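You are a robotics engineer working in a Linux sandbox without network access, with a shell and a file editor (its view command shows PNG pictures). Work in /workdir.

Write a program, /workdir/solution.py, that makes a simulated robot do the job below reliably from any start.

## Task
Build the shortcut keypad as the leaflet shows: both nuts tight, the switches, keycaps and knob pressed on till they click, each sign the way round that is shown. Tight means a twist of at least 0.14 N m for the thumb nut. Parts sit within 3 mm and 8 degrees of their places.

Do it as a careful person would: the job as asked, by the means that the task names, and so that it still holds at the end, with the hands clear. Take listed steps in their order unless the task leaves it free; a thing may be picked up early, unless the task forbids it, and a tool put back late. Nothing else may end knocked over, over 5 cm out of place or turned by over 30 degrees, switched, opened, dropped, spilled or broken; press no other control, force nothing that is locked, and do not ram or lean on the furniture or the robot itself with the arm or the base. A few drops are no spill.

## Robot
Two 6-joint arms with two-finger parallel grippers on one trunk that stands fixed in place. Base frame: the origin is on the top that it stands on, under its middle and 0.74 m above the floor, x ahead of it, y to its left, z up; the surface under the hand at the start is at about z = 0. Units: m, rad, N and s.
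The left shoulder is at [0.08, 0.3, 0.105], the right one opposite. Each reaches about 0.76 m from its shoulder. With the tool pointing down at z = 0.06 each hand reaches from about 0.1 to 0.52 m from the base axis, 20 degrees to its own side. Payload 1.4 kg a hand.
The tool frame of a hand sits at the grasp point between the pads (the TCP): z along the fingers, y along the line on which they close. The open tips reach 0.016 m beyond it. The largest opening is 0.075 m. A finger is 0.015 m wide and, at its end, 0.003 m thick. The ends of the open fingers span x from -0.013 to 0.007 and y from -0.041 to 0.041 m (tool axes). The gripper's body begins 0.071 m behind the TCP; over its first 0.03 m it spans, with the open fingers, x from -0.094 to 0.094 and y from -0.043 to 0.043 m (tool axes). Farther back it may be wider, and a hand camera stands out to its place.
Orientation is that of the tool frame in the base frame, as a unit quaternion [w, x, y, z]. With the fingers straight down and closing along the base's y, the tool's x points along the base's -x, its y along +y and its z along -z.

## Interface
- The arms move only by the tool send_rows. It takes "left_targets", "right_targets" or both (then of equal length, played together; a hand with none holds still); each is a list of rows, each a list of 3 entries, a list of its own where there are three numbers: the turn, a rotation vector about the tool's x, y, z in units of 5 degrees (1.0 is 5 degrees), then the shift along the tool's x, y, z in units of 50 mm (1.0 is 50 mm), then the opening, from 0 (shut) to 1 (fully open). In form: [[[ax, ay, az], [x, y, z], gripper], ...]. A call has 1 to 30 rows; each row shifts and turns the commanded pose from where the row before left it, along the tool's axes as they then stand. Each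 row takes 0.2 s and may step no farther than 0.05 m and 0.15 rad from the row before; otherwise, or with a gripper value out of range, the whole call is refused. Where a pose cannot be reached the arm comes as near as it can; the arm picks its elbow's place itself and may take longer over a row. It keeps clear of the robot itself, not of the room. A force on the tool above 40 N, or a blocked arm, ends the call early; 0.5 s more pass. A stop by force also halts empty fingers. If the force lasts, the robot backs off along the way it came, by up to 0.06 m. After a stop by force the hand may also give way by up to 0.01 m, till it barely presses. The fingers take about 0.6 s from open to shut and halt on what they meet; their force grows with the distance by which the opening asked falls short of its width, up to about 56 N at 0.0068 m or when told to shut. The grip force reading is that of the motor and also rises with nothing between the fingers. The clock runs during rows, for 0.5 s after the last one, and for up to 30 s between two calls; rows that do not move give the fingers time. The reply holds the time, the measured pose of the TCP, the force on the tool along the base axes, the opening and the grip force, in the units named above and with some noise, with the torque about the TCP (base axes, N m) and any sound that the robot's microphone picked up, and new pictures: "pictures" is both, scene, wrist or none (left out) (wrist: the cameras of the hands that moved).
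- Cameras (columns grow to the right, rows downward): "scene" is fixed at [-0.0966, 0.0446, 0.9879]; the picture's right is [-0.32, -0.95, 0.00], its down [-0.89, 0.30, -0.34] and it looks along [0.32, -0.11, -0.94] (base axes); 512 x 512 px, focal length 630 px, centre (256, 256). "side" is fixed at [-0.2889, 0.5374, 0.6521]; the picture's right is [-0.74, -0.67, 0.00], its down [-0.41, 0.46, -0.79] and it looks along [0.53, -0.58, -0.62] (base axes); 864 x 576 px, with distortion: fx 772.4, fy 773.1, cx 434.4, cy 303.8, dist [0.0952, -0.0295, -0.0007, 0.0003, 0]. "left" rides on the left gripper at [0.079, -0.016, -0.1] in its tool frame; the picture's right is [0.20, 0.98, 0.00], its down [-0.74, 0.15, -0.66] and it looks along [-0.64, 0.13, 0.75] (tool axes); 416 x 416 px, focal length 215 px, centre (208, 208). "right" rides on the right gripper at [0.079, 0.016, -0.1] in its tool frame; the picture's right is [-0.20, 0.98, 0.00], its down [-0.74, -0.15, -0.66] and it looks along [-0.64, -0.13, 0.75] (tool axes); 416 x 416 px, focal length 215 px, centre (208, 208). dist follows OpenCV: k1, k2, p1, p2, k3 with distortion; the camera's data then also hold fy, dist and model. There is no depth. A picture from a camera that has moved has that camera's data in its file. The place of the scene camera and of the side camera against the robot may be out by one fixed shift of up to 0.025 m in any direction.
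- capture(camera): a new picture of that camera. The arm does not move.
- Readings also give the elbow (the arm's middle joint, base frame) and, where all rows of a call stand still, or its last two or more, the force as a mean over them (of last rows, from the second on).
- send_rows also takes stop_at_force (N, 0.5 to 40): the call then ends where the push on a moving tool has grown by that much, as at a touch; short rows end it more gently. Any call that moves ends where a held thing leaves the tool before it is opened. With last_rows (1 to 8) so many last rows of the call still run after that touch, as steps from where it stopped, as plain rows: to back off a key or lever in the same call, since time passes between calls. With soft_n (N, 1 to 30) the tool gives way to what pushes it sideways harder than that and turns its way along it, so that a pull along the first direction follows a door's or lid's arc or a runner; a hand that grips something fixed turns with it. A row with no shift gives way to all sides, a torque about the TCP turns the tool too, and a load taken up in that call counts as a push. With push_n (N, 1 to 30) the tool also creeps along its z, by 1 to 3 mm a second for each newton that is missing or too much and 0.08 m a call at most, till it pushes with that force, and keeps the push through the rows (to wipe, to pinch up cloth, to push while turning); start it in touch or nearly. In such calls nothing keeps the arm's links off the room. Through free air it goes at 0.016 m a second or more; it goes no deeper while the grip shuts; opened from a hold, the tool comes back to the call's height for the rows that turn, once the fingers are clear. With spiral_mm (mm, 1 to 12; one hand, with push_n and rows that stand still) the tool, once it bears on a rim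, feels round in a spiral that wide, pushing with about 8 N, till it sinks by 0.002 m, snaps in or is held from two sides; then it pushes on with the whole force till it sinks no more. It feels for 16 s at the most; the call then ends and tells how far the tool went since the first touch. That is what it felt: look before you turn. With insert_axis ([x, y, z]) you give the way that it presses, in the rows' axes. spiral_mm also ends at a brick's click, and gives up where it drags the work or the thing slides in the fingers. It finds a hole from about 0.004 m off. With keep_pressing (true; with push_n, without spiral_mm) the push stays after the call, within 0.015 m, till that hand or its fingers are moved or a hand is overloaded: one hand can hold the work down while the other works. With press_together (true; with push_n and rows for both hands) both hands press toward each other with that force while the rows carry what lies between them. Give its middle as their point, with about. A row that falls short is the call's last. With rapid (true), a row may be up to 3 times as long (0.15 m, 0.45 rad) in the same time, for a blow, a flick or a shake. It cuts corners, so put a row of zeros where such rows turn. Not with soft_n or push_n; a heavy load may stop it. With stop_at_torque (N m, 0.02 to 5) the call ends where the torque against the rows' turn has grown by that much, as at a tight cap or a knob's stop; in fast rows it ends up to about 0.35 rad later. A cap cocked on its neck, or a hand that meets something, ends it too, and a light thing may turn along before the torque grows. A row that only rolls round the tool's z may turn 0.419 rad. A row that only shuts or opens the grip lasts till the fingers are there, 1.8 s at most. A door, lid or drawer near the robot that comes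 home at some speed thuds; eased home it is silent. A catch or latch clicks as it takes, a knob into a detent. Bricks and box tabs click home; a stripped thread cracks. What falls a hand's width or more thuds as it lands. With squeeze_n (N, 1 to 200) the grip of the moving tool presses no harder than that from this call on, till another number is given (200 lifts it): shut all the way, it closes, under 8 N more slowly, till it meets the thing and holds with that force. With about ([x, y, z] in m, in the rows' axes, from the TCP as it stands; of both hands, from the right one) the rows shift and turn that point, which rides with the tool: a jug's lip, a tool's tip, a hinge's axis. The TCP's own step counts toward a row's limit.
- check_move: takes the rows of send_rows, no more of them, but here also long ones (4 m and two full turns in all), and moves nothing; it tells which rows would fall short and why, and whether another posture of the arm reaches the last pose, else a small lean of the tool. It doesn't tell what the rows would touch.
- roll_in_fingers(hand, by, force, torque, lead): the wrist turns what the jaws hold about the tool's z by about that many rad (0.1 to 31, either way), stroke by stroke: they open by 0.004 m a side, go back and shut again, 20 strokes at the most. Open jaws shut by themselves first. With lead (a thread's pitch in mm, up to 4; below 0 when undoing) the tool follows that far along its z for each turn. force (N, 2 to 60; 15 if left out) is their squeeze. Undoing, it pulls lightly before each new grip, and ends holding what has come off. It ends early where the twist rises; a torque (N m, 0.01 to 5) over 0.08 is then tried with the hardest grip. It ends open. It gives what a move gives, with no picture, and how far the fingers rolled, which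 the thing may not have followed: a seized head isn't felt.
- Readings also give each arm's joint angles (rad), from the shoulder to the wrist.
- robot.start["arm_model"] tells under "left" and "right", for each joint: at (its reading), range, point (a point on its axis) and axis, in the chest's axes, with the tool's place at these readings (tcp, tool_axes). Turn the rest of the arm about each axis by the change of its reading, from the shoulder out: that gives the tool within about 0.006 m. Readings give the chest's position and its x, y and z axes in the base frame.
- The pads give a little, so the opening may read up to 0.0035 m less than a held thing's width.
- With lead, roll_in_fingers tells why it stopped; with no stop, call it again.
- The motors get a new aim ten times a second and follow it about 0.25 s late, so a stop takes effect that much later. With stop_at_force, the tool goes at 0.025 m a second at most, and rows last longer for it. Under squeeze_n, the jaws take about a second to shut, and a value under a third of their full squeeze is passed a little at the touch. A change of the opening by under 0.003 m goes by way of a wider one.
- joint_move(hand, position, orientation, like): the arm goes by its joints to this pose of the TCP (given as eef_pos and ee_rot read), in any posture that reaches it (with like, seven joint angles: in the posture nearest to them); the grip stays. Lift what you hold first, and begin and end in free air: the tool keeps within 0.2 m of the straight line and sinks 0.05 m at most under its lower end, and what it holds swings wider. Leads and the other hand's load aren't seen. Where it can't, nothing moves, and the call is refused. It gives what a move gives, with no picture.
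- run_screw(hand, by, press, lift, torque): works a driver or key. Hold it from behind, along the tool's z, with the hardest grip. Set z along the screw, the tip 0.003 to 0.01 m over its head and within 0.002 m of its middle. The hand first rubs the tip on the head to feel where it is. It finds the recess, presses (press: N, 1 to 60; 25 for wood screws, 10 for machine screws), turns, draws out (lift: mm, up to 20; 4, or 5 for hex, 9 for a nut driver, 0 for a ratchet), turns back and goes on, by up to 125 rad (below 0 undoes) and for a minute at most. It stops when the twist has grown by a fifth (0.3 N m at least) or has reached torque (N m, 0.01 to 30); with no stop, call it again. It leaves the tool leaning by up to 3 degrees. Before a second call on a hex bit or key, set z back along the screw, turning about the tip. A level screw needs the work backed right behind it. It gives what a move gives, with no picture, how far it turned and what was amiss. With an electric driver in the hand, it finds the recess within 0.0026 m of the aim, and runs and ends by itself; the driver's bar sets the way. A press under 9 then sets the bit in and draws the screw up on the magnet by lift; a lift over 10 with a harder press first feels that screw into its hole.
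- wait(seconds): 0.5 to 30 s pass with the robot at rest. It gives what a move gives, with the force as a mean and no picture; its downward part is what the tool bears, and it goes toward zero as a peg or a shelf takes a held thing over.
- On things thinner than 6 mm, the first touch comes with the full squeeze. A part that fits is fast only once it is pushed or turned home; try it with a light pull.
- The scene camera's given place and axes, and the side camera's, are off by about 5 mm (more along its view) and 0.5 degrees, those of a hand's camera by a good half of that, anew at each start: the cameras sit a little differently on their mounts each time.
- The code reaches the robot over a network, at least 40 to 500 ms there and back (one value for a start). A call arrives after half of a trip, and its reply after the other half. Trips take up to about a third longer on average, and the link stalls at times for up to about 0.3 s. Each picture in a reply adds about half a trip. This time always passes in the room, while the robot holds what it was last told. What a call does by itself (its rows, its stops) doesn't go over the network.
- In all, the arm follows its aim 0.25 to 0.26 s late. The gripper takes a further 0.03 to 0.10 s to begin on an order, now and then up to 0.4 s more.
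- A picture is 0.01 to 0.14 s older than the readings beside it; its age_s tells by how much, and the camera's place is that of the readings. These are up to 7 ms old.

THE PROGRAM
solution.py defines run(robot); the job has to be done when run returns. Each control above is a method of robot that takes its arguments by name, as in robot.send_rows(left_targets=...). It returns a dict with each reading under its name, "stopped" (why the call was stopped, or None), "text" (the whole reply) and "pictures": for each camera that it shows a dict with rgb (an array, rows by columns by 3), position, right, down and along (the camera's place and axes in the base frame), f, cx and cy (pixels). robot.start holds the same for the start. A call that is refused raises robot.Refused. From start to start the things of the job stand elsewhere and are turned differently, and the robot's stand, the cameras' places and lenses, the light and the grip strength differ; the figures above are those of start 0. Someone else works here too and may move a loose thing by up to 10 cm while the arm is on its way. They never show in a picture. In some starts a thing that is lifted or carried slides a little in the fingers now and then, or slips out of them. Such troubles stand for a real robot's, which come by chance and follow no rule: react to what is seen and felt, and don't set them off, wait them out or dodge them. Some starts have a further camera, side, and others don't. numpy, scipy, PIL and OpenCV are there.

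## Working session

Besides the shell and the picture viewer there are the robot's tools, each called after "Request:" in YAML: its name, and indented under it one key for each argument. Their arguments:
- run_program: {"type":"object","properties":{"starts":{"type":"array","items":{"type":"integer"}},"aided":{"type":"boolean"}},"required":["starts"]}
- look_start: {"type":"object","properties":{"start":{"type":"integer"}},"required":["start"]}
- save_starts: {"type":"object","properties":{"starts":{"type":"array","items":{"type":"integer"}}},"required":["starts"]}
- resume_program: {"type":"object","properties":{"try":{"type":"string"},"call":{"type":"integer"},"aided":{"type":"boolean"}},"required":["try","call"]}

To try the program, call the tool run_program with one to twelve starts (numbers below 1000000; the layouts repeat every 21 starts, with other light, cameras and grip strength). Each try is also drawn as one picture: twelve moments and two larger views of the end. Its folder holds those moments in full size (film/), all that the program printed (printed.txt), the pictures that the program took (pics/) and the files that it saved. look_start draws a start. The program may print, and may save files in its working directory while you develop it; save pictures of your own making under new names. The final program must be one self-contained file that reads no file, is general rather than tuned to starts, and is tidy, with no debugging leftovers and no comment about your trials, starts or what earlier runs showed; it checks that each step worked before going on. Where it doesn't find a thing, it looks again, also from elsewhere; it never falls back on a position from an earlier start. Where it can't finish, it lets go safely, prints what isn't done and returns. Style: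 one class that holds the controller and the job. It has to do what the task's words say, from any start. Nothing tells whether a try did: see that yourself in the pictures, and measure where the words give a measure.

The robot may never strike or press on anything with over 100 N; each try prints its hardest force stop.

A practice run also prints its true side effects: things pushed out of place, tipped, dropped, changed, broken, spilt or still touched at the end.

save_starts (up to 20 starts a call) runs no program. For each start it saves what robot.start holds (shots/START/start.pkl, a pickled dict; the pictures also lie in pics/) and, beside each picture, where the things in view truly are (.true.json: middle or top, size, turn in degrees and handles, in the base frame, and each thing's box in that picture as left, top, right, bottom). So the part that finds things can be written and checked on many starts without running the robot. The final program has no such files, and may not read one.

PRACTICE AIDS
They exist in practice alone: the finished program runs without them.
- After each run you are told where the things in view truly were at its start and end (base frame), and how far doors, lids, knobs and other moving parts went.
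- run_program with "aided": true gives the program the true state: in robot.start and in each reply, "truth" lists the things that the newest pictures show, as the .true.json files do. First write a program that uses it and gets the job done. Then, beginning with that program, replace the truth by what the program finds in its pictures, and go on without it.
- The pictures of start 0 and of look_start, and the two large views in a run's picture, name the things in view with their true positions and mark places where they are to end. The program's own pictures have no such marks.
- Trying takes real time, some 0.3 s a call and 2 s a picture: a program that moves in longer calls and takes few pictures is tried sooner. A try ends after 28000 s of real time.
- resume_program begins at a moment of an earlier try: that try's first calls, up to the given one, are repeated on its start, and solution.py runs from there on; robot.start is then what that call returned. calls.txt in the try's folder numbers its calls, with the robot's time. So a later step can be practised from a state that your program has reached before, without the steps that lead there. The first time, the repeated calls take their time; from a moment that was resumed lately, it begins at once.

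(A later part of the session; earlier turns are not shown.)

```bash
cd /workdir; cat src/20_arm.py src/30_camera.py
```

```text
class Stuck(Exception):
    """The job cannot go on."""


class Mishap(Exception):
    """A step went wrong and may be tried again."""


class KeypadBuilder:
    """The controller of both arms, and the job."""

    def __init__(self, robot):
        self.robot = robot
        self.reply = robot.start
        self.arms = [self.make_arm('left', 1), self.make_arm('right', -1)]
        self.sounds = []
        self.sprung = False
        self.views = []
        self.things = leaflet()
        self.base, self.board, self.plate = self.things[:3]
        self.base.slot, self.base.done = np.eye(4), True
        self.fixtures = []
        self.clutter = None
        self.busy = None

    def note(self, *what):
        pass

    # ------------------------------------------------------------------ kinematics

    def make_arm(self, name, side):
        start = self.robot.start
        model, picture = start['arm_model'][name], start['pictures'][name]
        chest = np.array([0, 0, start['chest position'][2]])
        home = np.array(model['at'])[JOINTS]
        tool_axes = Rotation.from_matrix(np.array(model['tool_axes']).T).as_matrix()
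        camera_axes = np.c_[picture['right'], picture['down'], picture['along']]
        camera = frame(Rotation.from_matrix(camera_axes).as_matrix(), picture['position'])
        tcp = frame(tool_axes, model['tcp'] + chest)
        lens = np.array([[picture['f'], 0, picture['cx'] - 0.5],
                         [0, picture['f'], picture['cy'] - 0.5], [0, 0, 1]])
        return Record(name=name, side=side, home=home, limits=np.array(model['range'])[JOINTS],
                      points=np.array(model['point'])[JOINTS] + chest,
                      axes=unit(np.array(model['axis'])[JOINTS]), tcp=tcp, lens=lens,
                      mount=inv(tcp) @ camera, errors=USUAL_ERRORS.copy(), motor=home.copy(),
                      link=home.copy(), aim=home.copy(), opening=1.0, gap=FULL_GAP, load=None, hold=None)

    @staticmethod
    def chain(arm, joints):
        """The tool's pose as the motors tell it, with each joint's axis and a point on it."""
        spins = turn(arm.axes * (joints - arm.home)[..., None])
        steps = frame(spins, arm.points - (spins @ arm.points[..., None])[..., 0])
        poses = np.stack(list(itertools.accumulate(np.moveaxis(steps, -3, 0), np.matmul)), -3)
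        axes = (poses[..., :3, :3] @ arm.axes[..., None])[..., 0]
        points = (poses[..., :3, :3] @ arm.points[..., None])[..., 0] + poses[..., :3, 3]
        return poses[..., 5, :, :] @ arm.tcp, axes, points

    def jacobian(self, arm, joints, offset=np.eye(4)):
        tcp, axes, points = self.chain(arm, joints)
        shifts = np.cross(axes, (tcp @ offset)[..., None, :3, 3] - points)
        return np.swapaxes(np.concatenate([shifts, axes], -1), -1, -2)

    def tool(self, arm, joints=None, errors=None):
        """The tool's true pose: the joints are off, and they sag under the links' weight."""
        joints = arm.link if joints is None else joints
        offset, sag, foot, _ = np.moveaxis(arm.errors if errors is None else errors, -2, 0)
        tcp, axes, points = self.chain(arm, joints)
        middles = points.copy()
        middles[..., 1:3, :] = (points[..., 1:3, :] + points[..., 2:4, :]) / 2
        middles[..., 5, :] = (tcp @ [-0.04, 0, -0.12, 1])[..., :3]
        beyond = np.triu(np.tile(LINK_MASSES, (6, 1)))
        levers = beyond @ middles - beyond.sum(1)[:, None] * points
        torques = (axes * np.cross(levers, [0, 0, -9.81])).sum(-1)
        return twist(foot) @ self.chain(arm, joints + offset + sag * torques)[0]

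    def solve(self, arm, goal, margin=0.03):
        """The joints that truly put the tool at the goals, and which goals they reach."""
        wrist = goal @ [-0.044, 0, -0.166, 1]
        bearing = np.arctan2(wrist[..., 1] - arm.points[0, 1], wrist[..., 0] - arm.points[0, 0])
        roll = wrap(np.arctan2(-goal[..., 0, 1], goal[..., 1, 1]) - bearing)
        joints = np.stack(np.broadcast_arrays(-bearing * arm.side, 0.3, 1.6, 1.2, 1.57, roll * arm.side), -1)
        for _ in range(12):
            pose = self.tool(arm, joints)
            skew = np.cross(pose[..., :3, :3], goal[..., :3, :3], axis=-2).sum(-1) / 2
            error = np.concatenate([(goal - pose)[..., :3, 3], skew], -1)
            if abs(error).max() < 1e-5:
                break
            jacobian = self.jacobian(arm, joints)
            flipped = np.swapaxes(jacobian, -1, -2)
            step = np.linalg.solve(flipped @ jacobian + 1e-6 * np.eye(6), flipped @ error[..., None])[..., 0]
            joints = joints + step / np.maximum(1, abs(step).max(-1, keepdims=True) / 0.5)
        inside = (joints > arm.limits[:, 0] + margin) & (joints < arm.limits[:, 1] - margin)
        return joints, inside.all(-1) & (abs(error).max(-1) < 2e-4)

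    # ------------------------------------------------------------------ motion

    def read_joints(self, arm):
        """The joint readings, made finer by the reading of the tool's pose."""
        joints = np.array(self.reply[arm.name + '_joint angles'])[JOINTS]
        w, x, y, z = self.reply[arm.name + '_ee_rot']
        pose = self.chain(arm, joints)[0]
        error = np.r_[self.reply[arm.name + '_eef_pos'] - pose[:3, 3],
                      (Rotation.from_quat([x, y, z, w]) * Rotation.from_matrix(pose[:3, :3].T)).as_rotvec()]
        weights = 1 / np.repeat([5e-5, 6e-4], 3)
        system = self.jacobian(arm, joints) * weights[:, None]
        return joints + np.linalg.solve(system.T @ system + np.eye(6) / 5e-4 ** 2, system.T @ (error * weights))

    def rows(self, arm, path):
        poses = self.chain(arm, np.vstack([arm.aim, path]))[0]
        steps = [untwist(step) for step in inv(poses[:-1]) @ poses[1:]]
        return [[(step[3:] / (5 * DEG)).tolist(), (step[:3] / 0.05).tolist(), arm.opening] for step in steps]

    def send(self, arm, path, free=True, look=False, **options):
        """Plays joint aims, one a row.  In free air, a joint cannot trail by more than friction holds."""
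        path = list(path) + [path[-1]] * look
        if len(path) > 30:
            self.send(arm, path[:24], free, **options)
            return self.send(arm, path[24:], free, look, **options)
        self.reply = self.robot.send_rows(**{arm.name + '_targets': self.rows(arm, path)},
                                          pictures='wrist' if look else 'none', **options)
        self.sounds += re.findall(r'\w+', self.reply.get('heard') or '')
        motor = self.read_joints(arm)
        moved, lag = motor - arm.motor, path[-1] - motor
        short = any('out of reach' in key for key in self.reply)
        if self.reply['stopped']:
            lag = 0 * lag
        elif free or short:
            slid = abs(moved) > 0.003 + 2 * BACKLASH
            lag = np.clip(lag, np.where(slid & (moved > 0), 0.3 * SLIDE, -STICK),
                          np.where(slid & (moved < 0), -0.3 * SLIDE, STICK))
        arm.motor, arm.aim = motor, motor + lag
        arm.link = np.clip(arm.link, motor - BACKLASH, motor + BACKLASH)
        arm.gap = self.reply[arm.name + '_finger_gap']
        if arm.load and arm.gap < arm.load.kind.width - 5 * MM:
            raise Mishap('the %s slipped out of the fingers' % arm.load.name)
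        if self.reply['stopped'] and 'stop_at_torque' not in options:
            raise Mishap('the %s arm was stopped: %s' % (arm.name, self.reply['stopped']))
        if short:
            self.note('short', [value for key, value in self.reply.items() if 'out of reach' in key])
        return self.make_view(arm) if look else None

    def route(self, arm, stops, pace=1.0):
        """Aims on straight lines in joint space, the last beyond the goal by what friction will take."""
        last = stops[-1] - ([arm.link] + list(stops))[-2]
        stops, path = [arm.aim, *stops[:-1], stops[-1] + np.tanh(last / 0.01) * (SLIDE + BACKLASH)], []
        for start, goal in zip(stops, stops[1:]):
            poses = self.chain(arm, np.linspace(start, goal, 21))[0]
            steps = np.array([untwist(step) for step in inv(poses[:-1]) @ poses[1:]]) * 20
            count = max(norm(steps[:, :3], axis=1).max() / 0.04, norm(steps[:, 3:], axis=1).max() / 0.135)
            path += [*np.linspace(start, goal, int(count / pace) + 2)[1:], goal]
        return path[:-1]

    def glide(self, arm, joints, pace=1.0, **options):
        return self.send(arm, self.route(arm, [joints], pace), rapid=pace > 1, **options)

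    def move(self, arm, pose, **options):
        return self.glide(arm, self.above(arm, pose)[0], **options)

    def above(self, arm, pose, rise=0.0):
        """The joints for poses raised by so much; where the wrist would end its range, the tool tips outward."""
        pose = level(0, 0, rise) @ pose
        across = unit(np.cross(pose[..., :3, 3] - arm.points[0], [0, 0, 1]))
        joints, reached = self.solve(arm, pose)
        for _ in range(6):
            excess = np.clip(joints[..., 3:4] - arm.limits[3, 1] + 0.05, 0, 0.3)
            if excess.max() < 0.015:
                break
            pose = frame(turn(across * excess) @ pose[..., :3, :3], pose[..., :3, 3])
            joints, reached = self.solve(arm, pose)
        return joints, reached

    def grip(self, arm, gap, **options):
        arm.opening = float(np.clip(gap / FULL_GAP, 0, 1))
        return self.send(arm, [arm.aim], free=False, **options)

    def landing(self, arm, offset, height, joints=None):
        """The joints that bring a frame on the tool to a height by the shoulder alone."""
        joints = (arm.link if joints is None else joints).copy()
        for _ in range(3):
            joints[1] += (height - (self.tool(arm, joints) @ offset)[2, 3]) / self.jacobian(arm, joints, offset)[2, 1]
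        return joints

    def hover(self, arm, offset, goal, rise, **options):
        """Goes to where the shoulder alone has to sink by so much to bring a frame on the tool to the goal."""
        joints = self.above(arm, goal @ inv(offset))[0]
        return self.glide(arm, self.landing(arm, offset, goal[2, 3] + rise, joints), **options)

    def trim(self, arm, offset, goal, tolerance, rise=0.0, band=2 * MM, lever=0.0):
        """Nudges single joints past their friction till a frame on the tool would sink onto the goal, from a
        rise that is right within a band.  A turn about z counts by how far it moves the end of the lever."""
        for _ in range(10):
            joints = self.landing(arm, offset, goal[2, 3])
            pose, jacobian = self.tool(arm, joints) @ offset, self.jacobian(arm, joints, offset)
            error = np.r_[(goal - pose)[:3, 3], 0, 0, wrap(heading(goal) - heading(pose))]
            askew = abs(error[5]) * lever > 2 * tolerance
            step, used = np.zeros(6), [0, 1, 2] + [5] * bool(askew)
            if askew or norm(error[:2]) > tolerance:
                step[used] = np.linalg.solve(jacobian[np.ix_(used, used)], error[used])
                step[:3] *= abs(step[:3]) * norm(jacobian[:2, :3], axis=0) * [1, 0, 1] > 0.7 * tolerance
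            lift = self.landing(arm, offset, goal[2, 3] + rise, arm.link + step)[1] - arm.link[1]
            step[1] = lift * (abs(lift * jacobian[2, 1]) > band)
            way, lag = np.sign(step), arm.aim - arm.motor
            self.note('  trim', error[[0, 1, 5]] / MM, lift * jacobian[2, 1] / MM, step / MM, lag / MM)
            if not step.any() or (way * lag > 2.2 * STICK).any():
                break
            slack = way * (arm.link - arm.motor) + BACKLASH
            nudge = np.maximum(way * lag + np.maximum(0.6 * abs(step), 0.3 * SLIDE), SLIDE + slack + abs(step))
            self.send(arm, [arm.motor + np.where(step, way * nudge, lag * [1, 0.3, 0.3, 0.3, 0.3, 0.3])], free=False)

    def sink(self, arm, offset, height, force=0.0):
        """Takes a frame on the tool to a height, and so far beyond that it would push with a force.  Only the
        shoulder moves, so that friction keeps the other joints as they are."""
        height -= force * (self.jacobian(arm, arm.link, offset)[2, 1] ** 2 / STIFFNESS[1] + 0.45 * MM)
        start = arm.motor + (arm.aim - arm.motor) * [0.6, 1, 0, 0.3, 0.3, 0.3]
        end, shoulder = start.copy(), self.landing(arm, offset, height)[1]
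        end[1] = shoulder + SLIDE[1] * np.sign(shoulder - arm.link[1])
        count = int(abs(height - (self.tool(arm) @ offset)[2, 3]) / (3.5 * MM)) + 2
        self.send(arm, np.linspace(start, end, count), free=False)

    def descend(self, arm, offset, height, past):
        """Sinks till a frame on the tool bears on what it should meet at a height, or is so far past it; gives
        how far past it has got."""
        for force in np.arange(4, 20, 2.5):
            self.sink(arm, offset, height, force)
            push = self.reply[arm.name + '_wrist_force'][2]
            sunk = height - (self.tool(arm) @ offset)[2, 3] - GIVE * push
            if push > 3.3 or sunk > past:
                break
        self.note('descend', sunk / MM, force, push)
        return sunk

    def press(self, arm, pose, force, pace=0.12, aside=(0, 0), **options):
        """Aims at a pose and so far beyond it that the tool pushes down, and maybe aside, with a force."""
        joints = self.above(arm, pose)[0]
        torques = [*aside, -force] @ self.jacobian(arm, joints)[:3]
        return self.glide(arm, joints + torques * (1 / STIFFNESS + arm.errors[1]), pace, free=False, **options)

    # ------------------------------------------------------------------ pictures

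    def make_view(self, arm):
        view = Record(arm=arm, image=np.asarray(self.reply['pictures'][arm.name]['rgb'], np.float32),
                      joints=arm.link.copy(), gap=arm.gap)
        self.place_view(view)
        return view

    def place_view(self, view):
        """Works out where a picture was taken from, and which of its pixels the gripper leaves free."""
        arm = view.arm
        view.tool = self.tool(arm, view.joints)
        view.camera = view.tool @ twist(arm.errors[3]) @ arm.mount
        view.free = np.zeros(view.image.shape[:2], np.uint8)
        view.free[3:int(0.69 * len(view.free)), 3:-3] = 1
        for side, pair in itertools.product((-1, 1), zip(FINGER_SECTIONS, FINGER_SECTIONS[1:])):
            corners = [[x, side * (view.gap / 2 + y), z] for z, low, high, thick in pair
                       for x in (low - MM, high + MM) for y in (-0.6 * MM, thick + MM)]
            self.cover(view, carry(view.tool, np.array(corners) + [0, 0, MM]))

    @staticmethod
    def project(view, points):
        seen = carry(inv(view.camera), points) @ view.arm.lens.T
        return seen[..., :2] / np.maximum(seen[..., 2:], 1e-3)

    def cover(self, view, points):
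        hull = cv2.convexHull(self.project(view, points).clip(-2000, 2000).astype(np.float32))
        cv2.fillConvexPoly(view.free, hull.round().astype(np.int32), 0)

    @staticmethod
    def flatten(view, plane, size, pixel):
        """The picture as if seen from straight above a plane (rows along y), and each pixel's worth."""
        width, height = size
        to_plane = np.array([[pixel, 0, -pixel * (width - 1) / 2], [0, pixel, -pixel * (height - 1) / 2],
                             [0, 0, 0], [0, 0, 1]])
        to_camera = (inv(view.camera) @ plane @ to_plane)[:3]
        warp = view.arm.lens @ to_camera
        image = cv2.warpPerspective(view.image, warp, size, flags=cv2.WARP_INVERSE_MAP | cv2.INTER_CUBIC)
        free = cv2.warpPerspective(view.free, warp, size, flags=cv2.WARP_INVERSE_MAP | cv2.INTER_NEAREST)
        columns, rows = np.arange(width, dtype=np.float32), np.arange(height, dtype=np.float32)[:, None]
        x, y, z = (a * columns + b * rows + c for a, b, c in to_camera.astype(np.float32))
        distance = np.sqrt(x * x + y * y + z * z)
        above = (inv(plane) @ view.camera)[2, 3]
        return image, free * (z > 0) * (distance < 0.45) * np.float32(above * 0.25 ** 2) / distance ** 3

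    def find_edges(self, view, points, tangents, reach):
        """For points of a model: how far off the best edge lies, along which normal, and how clear it is."""
        pixels = self.project(view, points)
        along = unit(self.project(view, points + 1e-4 * tangents) - pixels)
        normals = np.c_[along[:, 1], -along[:, 0]]
        offsets = np.arange(-reach - 1, reach + 1.01, 0.25)
        grid = pixels[:, None] + normals[:, None] * offsets[:, None]
        profile = sum(cv2.remap(view.image, (grid + shift * along[:, None]).astype(np.float32), None,
                                cv2.INTER_CUBIC) for shift in (-0.8, 0, 0.8)) / 3
        slope, offsets = norm(profile[:, 4:] - profile[:, :-4], axis=2), offsets[3:-3]
        before, middle, after = slope[:, :-2], slope[:, 1:-1], slope[:, 2:]
        merit = (middle >= before) * (middle > after) * np.sqrt(middle) * np.exp(-0.5 * (offsets / reach) ** 2)
        best = np.arange(len(points)), merit.argmax(1)
        fraction = (before - after)[best] / np.minimum((before - 2 * middle + after)[best], -1e-6) / 2
        weight = (merit[best] > 0) * middle[best] / (middle[best] + 10)
        return offsets[best[1]] + 0.25 * fraction.clip(-1, 1), normals, weight

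    def visible(self, view, shape, poses):
        """The pixels of a shape's edge points at these poses, and which of them the camera can see."""
        pixels = self.project(view, carry(poses, shape[:, :3])).clip(0, len(view.free) - 1)
        column, row = np.moveaxis(pixels.round().astype(int), -1, 0)
        sight = (inv(poses) @ view.camera)[..., None, :3, 3] - shape[:, :3]
        outline = (sight * shape[:, 6:9]).sum(-1) * (sight * shape[:, 9:]).sum(-1) < 0
        return pixels, outline & (view.free[row, column] > 0)

    def score(self, views, shape, poses, blur=1.0):
        """How well a shape's edges lie on the pictures' edges at each of the poses, from 0 to 1."""
        total, count = 0.0, 0.05 * len(shape)
        for view in views:
            smooth = cv2.GaussianBlur(view.image, (0, 0), blur) * blur
            pixels, seen = self.visible(view, shape, poses)
            along = unit(self.project(view, carry(poses, shape[:, :3] + 1e-4 * shape[:, 3:6])) - pixels)
            down, right = (cv2.remap(slope, pixels.astype(np.float32), None, cv2.INTER_LINEAR)
                           for slope in np.gradient(smooth, axis=(0, 1)))
            across = norm(right * along[..., 1:] - down * along[..., :1], axis=-1)
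            aslant = norm(right * along[..., :1] + down * along[..., 1:], axis=-1)
            total = total + (seen * np.sqrt(across / (across + 2 * aslant + 4))).sum(-1)
            count = count + seen.sum(-1)
        return (total / count) ** 2

    def search(self, views, shape, poses, spread, blur=1.0):
        """Fits a shape from the best of many rough poses; gives the pose and its score."""
        scores = np.concatenate([self.score(views, shape, part, blur)
                                 for part in np.array_split(poses, len(poses) // 2000 + 1)])
        fits = np.array([self.track(views, shape, poses[i], spread, (3, 2, 1.5, 1.5)) for i in np.argsort(-scores)[:3]])
        scores = self.score(views, shape, fits, 0.7)
        return fits[scores.argmax()], scores.max()

    def track(self, views, shape, pose, spread, reaches):
        """Fits a shape's edges to the pictures.  The spread (mm and degrees, in the shape's frame) says how
        far the pose may be off."""
        spread = np.asarray(spread) * np.repeat([MM, DEG], 3)
        change = np.zeros(6)
        for reach in reaches:
            slopes, offsets, weights, now = [], [], [], pose @ twist(change * spread)
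            for view in views:
                seen = self.visible(view, shape, now)[1]
                if seen.sum() < 4:
                    continue
                offset, normals, weight = self.find_edges(
                    view, carry(now, shape[seen, :3]), shape[seen, 3:6] @ now[:3, :3].T, reach)
                nudged = pose @ twist((change + 1e-3 * np.eye(7, 6, -1)) * spread)
                moved = (self.project(view, carry(nudged, shape[seen, :3])) * normals).sum(-1)
                slopes.append((moved[1:] - moved[0]).T / 1e-3)
                offsets.append(offset)
                weights.append(weight)
            if not slopes:
                return pose
            slope, offset, weight = np.vstack(slopes), np.concatenate(offsets), np.concatenate(weights)
            step, scale = np.zeros(6), 0.25 * reach
            for _ in range(4):
                trust = weight / (scale ** 2 + (offset - slope @ step) ** 2)
                step = np.linalg.solve(slope.T @ (slope * trust[:, None]) + np.eye(6),
                                       slope.T @ (trust * offset) - change)
            change = change + step
        return pose @ twist(change * spread)

    # ------------------------------------------------------------------ calibration

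    def calibrate_mount(self, arm):
        """Finds the camera's place on the hand from the open fingers, which all its pictures have in common."""
        views = [view for view in self.views if view.arm is arm]
        still = Record(arm=arm, image=np.median([view.image for view in views], 0), camera=arm.mount,
                       free=np.ones_like(views[0].free))
        edges = [edge_points((corners + [0, FULL_GAP / 2, 0]) * [1, side * arm.side, 1], [10, 8, 2, 3, 14])
                 for side, corners in zip((-1, 1), FINGERS)]
        points, tangents = (np.vstack(part) for part in zip(*edges))
        seen = inv(arm.mount)
        shape = np.c_[carry(seen, points), tangents @ seen[:3, :3].T, np.tile(FLAT, (len(points), 1))]
        shifts = level(*grid(span(4.5, 0.75), span(4.5, 0.75), span(12, 1.5)) * MM)
        pose, fitting = self.search([still], shape, arm.mount @ shifts, [1, 1, 3, 0.2, 0.2, 0.2], 1.5)
        arm.mount = arm.mount @ inv(pose) @ arm.mount
        return fitting

    def match_features(self):
        """Pairs of rays from two pictures that point at the same bit of the table or of what lies on it."""
        sift = cv2.SIFT_create(600, contrastThreshold=0.008)
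        found, matches = [], []
        for view in self.views:
            middle = view.camera[:2, 3] + 0.1 * view.camera[:2, 2]
            image, worth = self.flatten(view, level(*middle), (560, 560), MM)
            grey = cv2.cvtColor(image, cv2.COLOR_RGB2GRAY).clip(0, 255).astype(np.uint8)
            mask = cv2.erode((worth > 0.2).astype(np.uint8), np.ones((15, 15)), borderValue=0)
            keys = list({key.pt: key for key in sift.detect(grey, mask) if key.size < 16}.values())
            for key in keys:
                key.angle = 0
            keys, looks = sift.compute(grey, keys)
            if len(keys) > 2:
                places = middle + (np.array([key.pt for key in keys]) - 279.75) * MM
                rays = carry(inv(view.camera), np.c_[places, np.zeros(len(keys))])
                found.append((view, places, rays, np.sqrt(looks / looks.sum(1, keepdims=True))))
        for (a, (_, places, rays, looks)), (b, other) in itertools.combinations(enumerate(found), 2):
            unlike = np.sqrt(np.maximum(2 - 2 * looks @ other[3].T, 0))
            unlike[abs(places[:, None] - other[1]).max(2) > 0.06] = 0.75
            partner, (best, second) = unlike.argmin(1), np.partition(unlike, 1, axis=1).T[:2]
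            mutual = unlike.argmin(0)[partner] == np.arange(len(partner))
            for i in np.flatnonzero(mutual & (best < 0.8 * second) & (best < 0.5)):
                matches.append(((a, b), (rays[i], other[2][partner[i]])))
        return [entry[0] for entry in found], *(np.array(part) for part in zip(*matches))

    def calibrate_arms(self):
        """Fits both arms' errors so that matched rays meet, the lowest of them on the table."""
        views, pairs, rays = self.match_features()
        spread = np.array([ERROR_SPREAD] * 2)
        basis = np.diag(spread.ravel())[spread.ravel() > 0].reshape(-1, *spread.shape)
        state = np.zeros(len(basis))
        for scale in np.array([20, 16, 12, 8, 5, 3, 2, 1.5, 1, 1, 0.7, 0.7, 0.5, 0.5]) * MM:
            nudged = state + 1e-4 * np.eye(len(state) + 1, len(state), -1)
            errors = USUAL_ERRORS + np.tensordot(nudged, basis, 1)
            cameras = np.zeros((len(errors), len(views), 4, 4))
            for arm, own in zip(self.arms, np.moveaxis(errors[:, None], 2, 0)):
                index = [i for i, view in enumerate(views) if view.arm is arm]
                joints = np.array([views[i].joints for i in index])
                cameras[:, index] = self.tool(arm, joints, own) @ twist(own[..., 3, :]) @ arm.mount
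            directions = np.einsum('...ij,...j', cameras[:, :, :3, :3][:, pairs], rays)
            slants, eyes = directions[..., :2] / directions[..., 2:], cameras[:, :, :3, 3][:, pairs]
            hits = eyes[..., :2] - slants * eyes[..., 2:]
            apart, parallax = hits[:, :, 0] - hits[:, :, 1], unit(slants[:, :, 0] - slants[:, :, 1])
            misses = np.stack([(apart * parallax).sum(-1),
                               apart[..., 0] * parallax[..., 1] - apart[..., 1] * parallax[..., 0]], -1)
            sunk, aside = misses[0].T
            height = -sunk / (norm(slants[0, :, 0] - slants[0, :, 1], axis=1) + 1e-9)
            meet = (abs(height - 0.01) < 0.025 + 5 * scale) / (1 + (aside / scale) ** 2) ** 2
            cells = np.unique((hits[0, :, 0] // 0.02).clip(-99, 99) @ [1000, 1], return_inverse=True)[1]
            meet = meet / (1 + np.bincount(cells, meet)[cells] / 15)
            low = meet / (1 + (sunk / (scale * np.where(sunk > 0, 4, 1))) ** 2) ** 2
            weight = np.c_[low, meet].ravel() / max(scale / 2, 0.5 * MM) ** 2
            slope = (misses[1:] - misses[0]).reshape(len(state), -1).T / 1e-4
            state = state - np.linalg.solve(slope.T @ (slope * weight[:, None]) + np.eye(len(state)),
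                                            slope.T @ (weight * misses[0].ravel()) + state)
        for arm, own in zip(self.arms, USUAL_ERRORS + np.tensordot(state, basis, 1)):
            arm.errors = own
        return np.mean(abs(aside) < MM)

    def calibrate(self):
        fingers = [self.calibrate_mount(arm) for arm in self.arms]
        for _ in range(2):
            for view in self.views:
                self.place_view(view)
            agreeing = self.calibrate_arms()
        for view in self.views:
            self.place_view(view)
        return fingers, agreeing

    def survey(self):
        for arm in self.arms:
            self.views.append(self.send(arm, [arm.aim], look=True))
            self.glide(arm, PARK)
        for arm in self.arms:
            for joints in SURVEY:
                self.views.append(self.glide(arm, np.array(joints), look=True))
            self.glide(arm, PARK)
```

```bash
cd /workdir; cat src/40_find.py src/50_plan.py
```

```text
    # ------------------------------------------------------------------ finding the parts

    def chart(self, views, middle, half, pixel):
        """A map of the table round a point, with the direction of its edges as a doubled angle."""
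        size = tuple(int(2 * extent / pixel) for extent in np.broadcast_to(half, 2))
        total, edges, weight = 0.0, 0.0, 1e-12
        for view in views:
            image, worth = self.flatten(view, level(*middle, 9 * MM), size, pixel)
            worth = cv2.erode(worth.astype(np.float32), np.ones((3, 3))) ** 4
            down, right = np.gradient(image, axis=(0, 1))
            field = ((down - 1j * right) ** 2).sum(2) / ((down ** 2 + right ** 2).sum(2) + 50)
            total, edges, weight = total + image * worth[..., None], edges + field * worth, weight + worth
        places = np.stack(np.meshgrid(*(pixel * (np.arange(n) - (n - 1) / 2) for n in size)), -1) + middle
        image, edges = (total / weight[..., None]).clip(0, 255).astype(np.uint8), edges / weight
        offsets = np.add.outer(1j * span(15 * MM, pixel), span(15 * MM, pixel))
        ring = np.exp(-0.5 * ((abs(offsets) - 9.5 * MM) / (2.5 * MM)) ** 2 + 2j * np.angle(offsets))
        arcs = [ring * np.exp(6 * np.cos(np.angle(offsets) - angle * DEG)) for angle in range(0, 360, 45)]
        closed = np.sort([-correlate(edges, arc / abs(arc).sum()) for arc in arcs], 0)
        return Record(image=image, plain=cv2.medianBlur(image, 7), edges=edges, seen=weight > 1e-5, places=places,
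                      pixel=pixel, spots=cv2.GaussianBlur(closed[:3].mean(0), (0, 0), 1))

    @staticmethod
    def peaks(response, chart, count):
        """The rows and columns of a map's highest peaks."""
        highest = maximum_filter(response, int(20 * MM / chart.pixel))
        rows, columns = np.nonzero((response == highest) & (response > 0) & chart.seen)
        best = np.argsort(-response[rows, columns])[:count]
        return rows[best], columns[best]

    def spot_small(self, thing, chart):
        """Rough poses where the map has the part's colour inside a small outline, and how closed that is."""
        response = chart.spots * likeness(chart.plain, thing.colour) * ~self.taken(chart.places, thing)
        best = self.peaks(response - 0.04, chart, 4)
        return zip(level(*chart.places[best].T), np.minimum(chart.spots[best] / 0.3, 1) ** 0.5)

    def spot_long(self, thing, chart):
        """Rough poses where the map has the part's colour and edges that run like its outline."""
        kind, alike = thing.kind, likeness(chart.image, thing.colour) * chart.seen
        x, y = np.meshgrid(*[span(0.135, chart.pixel)] * 2)
        yaws, responses = np.arange(0, 360 if kind is BASE else 180, 3) * DEG, []
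        for yaw in yaws:
            own = np.stack([x, y], -1) @ turn([0, 0, yaw])[:2, :2]
            past = abs(own - kind.middle[:2]) - kind.half[:2]
            outline = np.exp(-0.5 * (past.max(2) / (3 * MM)) ** 2 + 2j * yaw) * np.where(past.argmax(2), 1, -2)
            outside = (abs(own - kind.patch.middle[:2]) - kind.patch.half[:2]).max(2)
            body = (outside < 0) - 0.5 * ((outside > 0) & (outside < kind.patch.half[1] / 2))
            responses.append(correlate(chart.edges, outline / abs(outline).sum()).clip(0)
                             * correlate(alike, body / body.sum()).clip(0))
        best = self.peaks(np.max(responses, 0), chart, 3)
        return level(*chart.places[best].T, 5 * MM * (kind is not BASE), yaws[np.argmax(responses, 0)[best]])

    def taken(self, places, sought):
        """Which places on the table lie under other parts."""
        under = np.zeros(places.shape[:-1], bool)
        for thing in self.things:
            if thing is not sought and thing.pose is not None:
                own = (places - thing.pose[:2, 3]) @ thing.pose[:2, :2]
                under |= (abs(own - thing.kind.middle[:2]) < thing.kind.half[:2] + 4 * MM).all(-1)
        return under

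    def best_views(self, views, point, count):
        worths = np.array([self.flatten(view, level(*point), (5, 5), 4 * MM)[1].min() for view in views])
        return [views[i] for i in np.argsort(-worths)[:count] if worths[i] > 0.3 * worths.max()]

    def examine_small(self, thing, views, rough, closed=1.0):
        """Fits a small part near a rough pose; gives how sure that is, from 0 to 1, and the pose."""
        x, y, yaw = grid(span(6, 1.5), span(6, 1.5), np.arange(0, 360 / (thing.kind.turns or 360), 15))
        poses = level(rough[0, 3] + x * MM, rough[1, 3] + y * MM, rough[2, 3], yaw * DEG)
        fits = []
        for view in self.best_views(views, rough[:3, 3], 3):
            pose, score = self.search([view], thing.shape, poses, [2, 2, 0.5, 0.1, 0.1, 8])
            fits.append((score * self.coloured(thing, [view], pose), pose))
        if not fits:
            return 0.0, rough
        return closed * np.mean(sorted(fit[0] for fit in fits)[-2:]), max(fits, key=lambda fit: fit[0])[1]

    def examine_long(self, thing, views, rough):
        """The same for a long part, which may lie raised or aslant."""
        views = [view for view in views if self.visible(view, thing.shape, rough)[1].sum() > 40]
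        views = sorted(views, key=lambda view: norm(view.camera[:3, 3] - rough[:3, 3]))[:4]
        if not views:
            return 0.0, rough
        flat = thing.kind is BASE
        x, y, z, yaw = grid(span(8, 2), span(8 if flat else 4, 2), [0] if flat else [-5, 0, 5], span(2, 2))
        spread = [3, 3, 1, 0.3, 0.3, 2] if flat else [3, 3, 4, 10, 3, 2]
        pose, score = self.search(views, thing.shape, rough @ level(x * MM, y * MM, z * MM, yaw * DEG), spread, 1.3)
        for pitch in (-24, 24) if not flat else ():
            other = self.search(views, thing.shape, pose @ level((pitch + span(2, 1)) * MM), spread)
            if other[1] > 1.05 * score:
                pose, score = other
                break
        return score * self.coloured(thing, views, pose), pose

    def coloured(self, thing, views, pose):
        """How well the pictures show a part's colour where the part would be."""
        length, width = (thing.kind.patch.half[:2] * 1.6 / MM).astype(int)
        plane = pose @ level(*thing.kind.patch.middle[:2], min(thing.kind.top, 9 * MM))
        patches = [self.flatten(view, plane, (length, width), MM) for view in views]
        colours = np.vstack([image[worth > 0] for image, worth in patches])
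        return np.percentile(likeness(colours, thing.colour), 70) if len(colours) > 20 else 0.0

    def find(self, thing, views, chart):
        """All that may be the part on a map, the surest first: how sure it is, and the pose."""
        if thing.kind.long:
            fits = [self.examine_long(thing, views, rough @ level(yaw=yaw))
                    for rough in self.spot_long(thing, chart) for yaw in (0, np.pi)[:1 + (thing.kind is BOARD)]]
        else:
            fits = [self.examine_small(thing, views, *spot) for spot in self.spot_small(thing, chart)]
        return sorted((fit for fit in fits if fit[0] > (0.33 if thing.kind.long else 0.2)), key=lambda fit: -fit[0])

    def find_parts(self):
        """Finds what it can in the survey, and what else stands on the table."""
        wide = self.chart(self.views, (0.26, 0.0), (0.32, 0.7), 3 * MM)
        for thing in (self.plate, self.board, self.base):
            fits = self.find(thing, self.views, wide)
            thing.pose = fits[0][1] if fits else None
            if not fits and not self.locate(thing):
                raise Stuck('the %s is nowhere to be seen' % thing.name)
        near = self.chart(self.views, (0.24, self.plate.pose[1, 3]), (0.28, 0.39), 1.5 * MM)
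        fits = [(*fit, thing) for thing in self.things[3:] for fit in self.find(thing, self.views, near)]
        for _, pose, thing in sorted(fits, key=lambda fit: -fit[0]):
            if thing.pose is None and not self.taken(pose[:2, 3], thing):
                thing.pose = pose
        self.find_fixtures(wide)

    def find_fixtures(self, chart):
        """Notes what to keep clear of: the robot's feet and mast, the leaflet, the next kit, and dark bars."""
        white, (x, y) = chart.image.min(2).astype(np.float32), self.plate.pose[:2, 3]
        feet = level(*grid(x + np.arange(30, 130, 2) * MM, y, 0, span(14, 1) * DEG))
        beyond, before = (cv2.remap(white, ((carry(feet, grid(side * MM, span(0.18, 0.005), 0).T)[..., :2]
                                             - chart.places[0, 0]) / chart.pixel).astype(np.float32), None,
                                    cv2.INTER_LINEAR) for side in (5, -5))
        foot = feet[np.median(beyond - before, 1).argmax()]
        self.fixtures = [(foot @ twist([0, 0, 0, 0, 0.5, 0]) @ level(0.05, 0, 0.15), [0.05, 0.27, 0.17], 0),
                         (level(0.36, y - 0.75), [0.16, 0.36, 0.06], 0), (level(0.36, y - 0.9), [0.16, 0.36, 0.11], 0),
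                         ]
        views = [view for view in self.views if self.visible(view, MAST, np.eye(4))[1].sum() > 25]
        mast = self.search(views, MAST, level(*grid(span(21, 3), span(21, 3)) * MM), [3, 3, 1, 0.1, 0.1, 0.1], 1.3)[0]
        self.fixtures += [(mast, [0, 0, height], radius) for height, radius in ((0.05, 0.051), (0.1, 0.036), (0.4, 0.025))]
        for arm in self.arms:
            foot = twist(arm.errors[2]) @ level(*arm.points[0, :2])
            self.fixtures += [(foot, [0.033, 0.1, 0.003], 0), (foot, [0, 0, 0.14], 0.04)]
        grey = cv2.cvtColor(chart.image, cv2.COLOR_RGB2GRAY)
        under = maximum_filter(self.taken(chart.places, None), 3)
        self.clutter = cKDTree(chart.places[(grey < 0.72 * cv2.medianBlur(grey, 15)) & chart.seen & ~under])

    def locate(self, thing):
        """Looks for a part again: first round where it was, then all over the table."""
        rounds = [(self.views, (0.26, 0.0), (0.32, 0.7))]
        if thing.pose is not None:
            middle = thing.pose[:2, 3]
            nearest = sorted(self.views, key=lambda view: norm(view.camera[:2, 3] + 0.06 * view.camera[:2, 2] - middle))
            rounds.insert(0, (nearest[:5], middle, 0.14 + thing.kind.half[0]))
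        for earlier, middle, half in rounds:
            views = [self.travel(view.arm, view.joints, look=True) for view in self.views if view in earlier]
            fits = self.find(thing, views, self.chart(views, middle, half, (3 if thing.kind.long else 1.5) * MM))
            if fits:
                thing.pose = fits[0][1]
                return True
        thing.pose = None
        return False

    def confirm(self, thing, view):
        """Finds a part in a close picture, near where it was; of its equal poses, keeps the nearest."""
        examine = self.examine_long if thing.kind.long else self.examine_small
        sure, pose = examine(thing, [view], thing.pose)
        self.note('confirm', thing.name, sure, (pose - thing.pose)[:3, 3] / MM, view, thing.shape, pose)
        if sure < (0.26 if thing.kind.long else 0.18):
            return False
        step = 2 * np.pi / (thing.kind.turns or 1000)
        thing.pose = pose @ level(yaw=step * round(wrap(heading(thing.pose) - heading(pose)) / step))
        return True

    # ------------------------------------------------------------------ planning

    @staticmethod
    def hand_points(gap):
        """Points on the fingers, the four corners of each tip first, and on the gripper's body."""
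        heights = np.array([15.2, 8, 0, -8, -17, -32, -48, -68]) * MM
        sections = np.transpose([np.interp(-heights, -FINGER_SECTIONS[:, 0], column) for column in FINGER_SECTIONS.T])
        fingers = [[x, side * (gap / 2 + y), z] for z, low, high, thick in sections
                   for x in (low, high) for y in (0, thick) for side in (-1, 1)]
        return np.vstack([fingers, grid(span(0.09, 0.03), span(0.04, 0.02), [-0.071, -0.1]).T])

    @staticmethod
    def outside(past):
        """The distance from a box of points that lie so far past each of its sides; negative inside."""
        return norm(past.clip(0), axis=-1) + past.max(-1).clip(None, 0)

    def crowding(self, points, ignored=None, margin=6 * MM):
        """By how many mm sets of points come too near to things, summed over the things."""
        boxes = [(thing.pose @ level(*thing.kind.middle), thing.kind.half, 0) for thing in self.things
                 if thing is not ignored and thing.pose is not None]
        low = points[..., 2] < 0.02
        nearest = np.ones(low.shape)
        nearest[low] = np.hypot(self.clutter.query(points[low][:, :2], distance_upper_bound=margin)[0],
                                (points[low][:, 2] - 0.01).clip(0))
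        total = 0.5 * (margin - nearest.min(-1)).clip(0)
        for pose, half, radius in boxes + self.fixtures:
            near = (abs(points - pose[:3, 3]) < abs(pose[:3, :3]) @ half + radius + margin).all(-1)
            past, distance = abs(carry(inv(pose), points[near])) - half, np.ones(near.shape)
            past = np.c_[self.outside(past[:, :2]) - radius, past[:, 2]]
            distance[near] = self.outside(past)
            total = total + (margin - distance.min(-1)).clip(0)
        return total / MM

    def allowed(self, arm, path):
        """How many of these joint aims in a row the robot would reach."""
        text = self.robot.check_move(**{arm.name + '_targets': self.rows(arm, path)})['text']
        short = re.search(r'fall short\W+rows? (\d+)', text)
        return len(path) if 'every row is in reach' in text else int(short.group(1)) - 1 if short else 0

    def hub(self, arm, joints):
        """Joints of an upright hand at an easy distance from its shoulder, turned like these."""
        return np.r_[np.clip(joints[0], -1.0, 1.0), PARK[1:5], joints[5]]

    def make_way(self, arm):
        """Parks the other arm."""
        if self.busy not in (None, arm):
            self.travel(self.busy, PARK)

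    def travel(self, arm, joints, **options):
        """Goes up, across and down again, by way of an easy distance from the shoulder if things are in the way."""
        self.make_way(arm)
        self.busy = None if joints is PARK else arm
        start, end = (self.above(arm, pose, max(CRUISE - pose[2, 3], 0))[0]
                      for pose in self.tool(arm, np.array([arm.link, joints])))
        points = self.hand_points(max(arm.gap, arm.opening * FULL_GAP))
        if arm.load:
            kind = arm.load.kind
            points = np.vstack([points, carry(arm.hold, grid(*map(span, kind.half, kind.half)).T + kind.middle)])
        first, last = self.hub(arm, start), self.hub(arm, end)
        ways = [[start, *middle, end] for middle in ([], [first], [last], [first, last])]
        sweeps = [np.vstack([np.linspace(a, b, 9) for a, b in zip(way, way[1:])]) for way in ways]
        costs = [self.crowding(carry(self.tool(arm, sweep), points), arm.load, 0.015).max() + len(way)
                 for way, sweep in zip(ways, sweeps)]
        way = next((ways[i] for i in np.argsort(costs) if self.allowed(arm, sweeps[i]) == len(sweeps[i])), ways[-1])
        stops = [stop for stop, before in zip(way, [arm.link] + way) if abs(stop - before).max() > 0.02]
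        return self.send(arm, self.route(arm, [stop for stop in stops if abs(stop - joints).max() > 0.02] + [joints]), **options)

    def grasps(self, kind):
        """Ways to hold a part: the tool's poses in the part's frame, before and after the grip has set the part
        straight between the pads, how awkward each is, and whether it will do at the keypad."""
        if kind is PLATE:
            yaw, pitch, roll, along = grid([0, 180], span(30, 15), span(18, 6), [0, -20, 20])
        else:
            yaw, pitch, roll, along = grid(np.arange(0, 360, 90 if kind.turns else 15), span(36, 12), span(24, 12), 0)
        shift = kind.handle - (along + 20 * (kind is PLATE)) * MM * np.cos(yaw * DEG)
        poses = []
        for tipped in (roll, roll * (kind is PLATE)):
            lean = frame(turn(np.outer(pitch, [0, DEG, 0])) @ turn(np.outer(tipped, [DEG, 0, 0])), [0, 0, 0])
            spin = level(yaw=yaw * DEG) @ DOWN @ lean @ level(-PAD, 0, 4 * MM - TIP)
            tips = carry(spin, self.hand_points(kind.width)[:8])[..., 2].reshape(-1, 4, 2).min(1)
            poses.append(level(shift, 0, kind.tips - (tips.max(1) if kind is PLATE else tips.min(1))) @ spin)
        blind = (kind is BOARD) * (1 - np.cos(yaw * DEG))
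        awkward = (abs(pitch) / 12) ** 1.3 + abs(roll) / 4 + abs(along) / 15 + blind
        return *poses, awkward, (roll == 0) & (abs(pitch) <= 15 * kind.long)

    def effort(self, arm, thing, tools, opening):
        """What speaks against these poses of the tool; infinite where they are out of reach."""
        joints, reached = self.solve(arm, tools, 0.05)
        effort, joints, tools = np.full(reached.shape, np.inf), joints[reached], tools[reached]
        if reached.any():
            room = np.minimum(joints - arm.limits[:, 0], arm.limits[:, 1] - joints).min(-1)
            points = carry(tools, self.hand_points(thing.kind.width + opening))
            crowded = self.crowding(points, thing) + (0.02 - points[:, 64:, 2].min(1)).clip(0) / MM
            cramped = (0.2 - norm(tools[:, :2, 3] - arm.points[0, :2], axis=-1)).clip(0) * 20
            stretched = 8 * (1.2 - joints[:, 2]).clip(0)
            effort[reached] = 0.6 * crowded + 4 * (0.2 - room).clip(0) + cramped + stretched + 0.2 * abs(joints[:, 0])
        return effort

    def targets(self, thing):
        """The equally good poses of a part on the keypad."""
        turns = thing.kind.turns or 12
        return self.base.pose @ level(thing.x, 0, thing.kind.seat, np.arange(turns) * 2 * np.pi / turns)

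    def free_spots(self, thing):
        """Poses on the open table where a part can be put down to take a new grip."""
        poses = level(*grid(np.arange(0.14, 0.4, 0.02), span(0.4, 0.02), 0, np.arange(0, 360, 45) * DEG))
        outline = grid(*(span(half + 0.012, 0.018) for half in thing.kind.half[:2]), 0.005).T
        costs = self.crowding(carry(poses, outline), thing, 0.025) + 40 * norm(poses[:, :2, 3] - [0.28, 0], axis=1)
        chosen = []
        for pose in poses[np.argsort(costs)]:
            if len(chosen) < 24 and all(norm(pose - other) > 0.07 for other in chosen):
                chosen.append(pose)
        return np.array(chosen)

    def plan(self, thing):
        """Chooses the arm, the grip and where to bring a part: to the keypad, or first to a free spot."""
        before, after, awkward, plain = self.grasps(thing.kind)
        plain = np.flatnonzero(plain)
        targets, direct, picks, places, verdicts = self.targets(thing), [], [], [], {}
        for arm in self.arms:
            tools = targets[:, None] @ after[plain]
            placing = sum(self.effort(arm, thing, level(z=rise) @ tools, 6 * MM)
                          for rise in (0, thing.kind.entry - thing.kind.seat))
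            if thing.kind in (SWITCH, CAP):
                placing += 9 * abs(tools[..., :3, 1] @ self.base.pose[:3, 0])
            picking = self.effort(arm, thing, thing.pose @ before, OPENING) + awkward
            swings = abs(wrap(heading(targets) - heading(thing.pose))) * (0.7 if thing.kind.long else 0.1)
            direct += [(picking[i] + costs.min(), arm, i, targets[costs.argmin()], True)
                       for i, costs in zip(plain, placing.T + swings)]
            picks.append(picking)
            places.append(placing.min(0) + awkward[plain])

        def staged():
            spots = self.free_spots(thing)
            onward = np.min([self.effort(arm, thing, spots[:, None] @ after[plain], OPENING) + placing
                             for arm, placing in zip(self.arms, places)], (0, 2))
            if thing.kind is PLATE:
                spots = spots @ frame(inv(levelled(thing.pose))[:3, :3] @ thing.pose[:3, :3],
                                      [0, 0, PLATE.half[1] * abs(thing.pose[2, 1])])
            for arm, picking in zip(self.arms, picks):
                best = np.argsort(picking)[:40]
                staging = self.effort(arm, thing, spots @ after[best, None], 6 * MM) + onward
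                yield from ((picking[i] + 4 + costs.min(), arm, i, spots[costs.argmin()], False)
                            for i, costs in zip(best, staging))

        for limit, more in ((4 + np.min(picks) + np.min(places), list), (np.inf, staged)):
            for cost, arm, i, goal, final in sorted([*direct, *more()], key=lambda option: option[0]):
                tools = thing.pose @ before[i], goal @ after[i]
                if cost < limit and all(self.in_reach(arm, tool, verdicts, 5 * MM) for tool in tools):
                    self.note('plan', thing.name, arm.name, final, cost, awkward[i], len(verdicts), goal[:2, 3] / MM)
                    return Record(arm=arm, grasp=before[i], hold=inv(after[i]), goal=goal, final=final)
        raise Stuck('no hand can reach the %s' % thing.name)

    def in_reach(self, arm, tool, verdicts, margin):
        """Asks the robot whether it would come down to a pose, and a margin past it, without meeting itself."""
        key = arm.name, tool.tobytes()
        if key not in verdicts:
            self.make_way(arm)
            hover = backed(tool, HOVER)
            poses = [at_height(hover, max(CRUISE, hover[2, 3])), hover, backed(tool, HOVER / 2),
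                     *(level(*np.array([[0, 0, -2], [1, 0, 0], [0, 1, 0], [-1, 0, 0], [0, -1, 0]]).T * margin) @ tool)]
            joints, reached = self.above(arm, np.array(poses))
            hub = self.hub(arm, joints[0])
            path = np.vstack([np.linspace(arm.aim, hub, 4)[1:], np.linspace(hub, joints[0], 5)[1:-1], joints])
            verdicts[key] = reached.all() and self.solve(arm, tool, 0.015)[1] and self.allowed(arm, path) == len(path)
        return verdicts[key]
```

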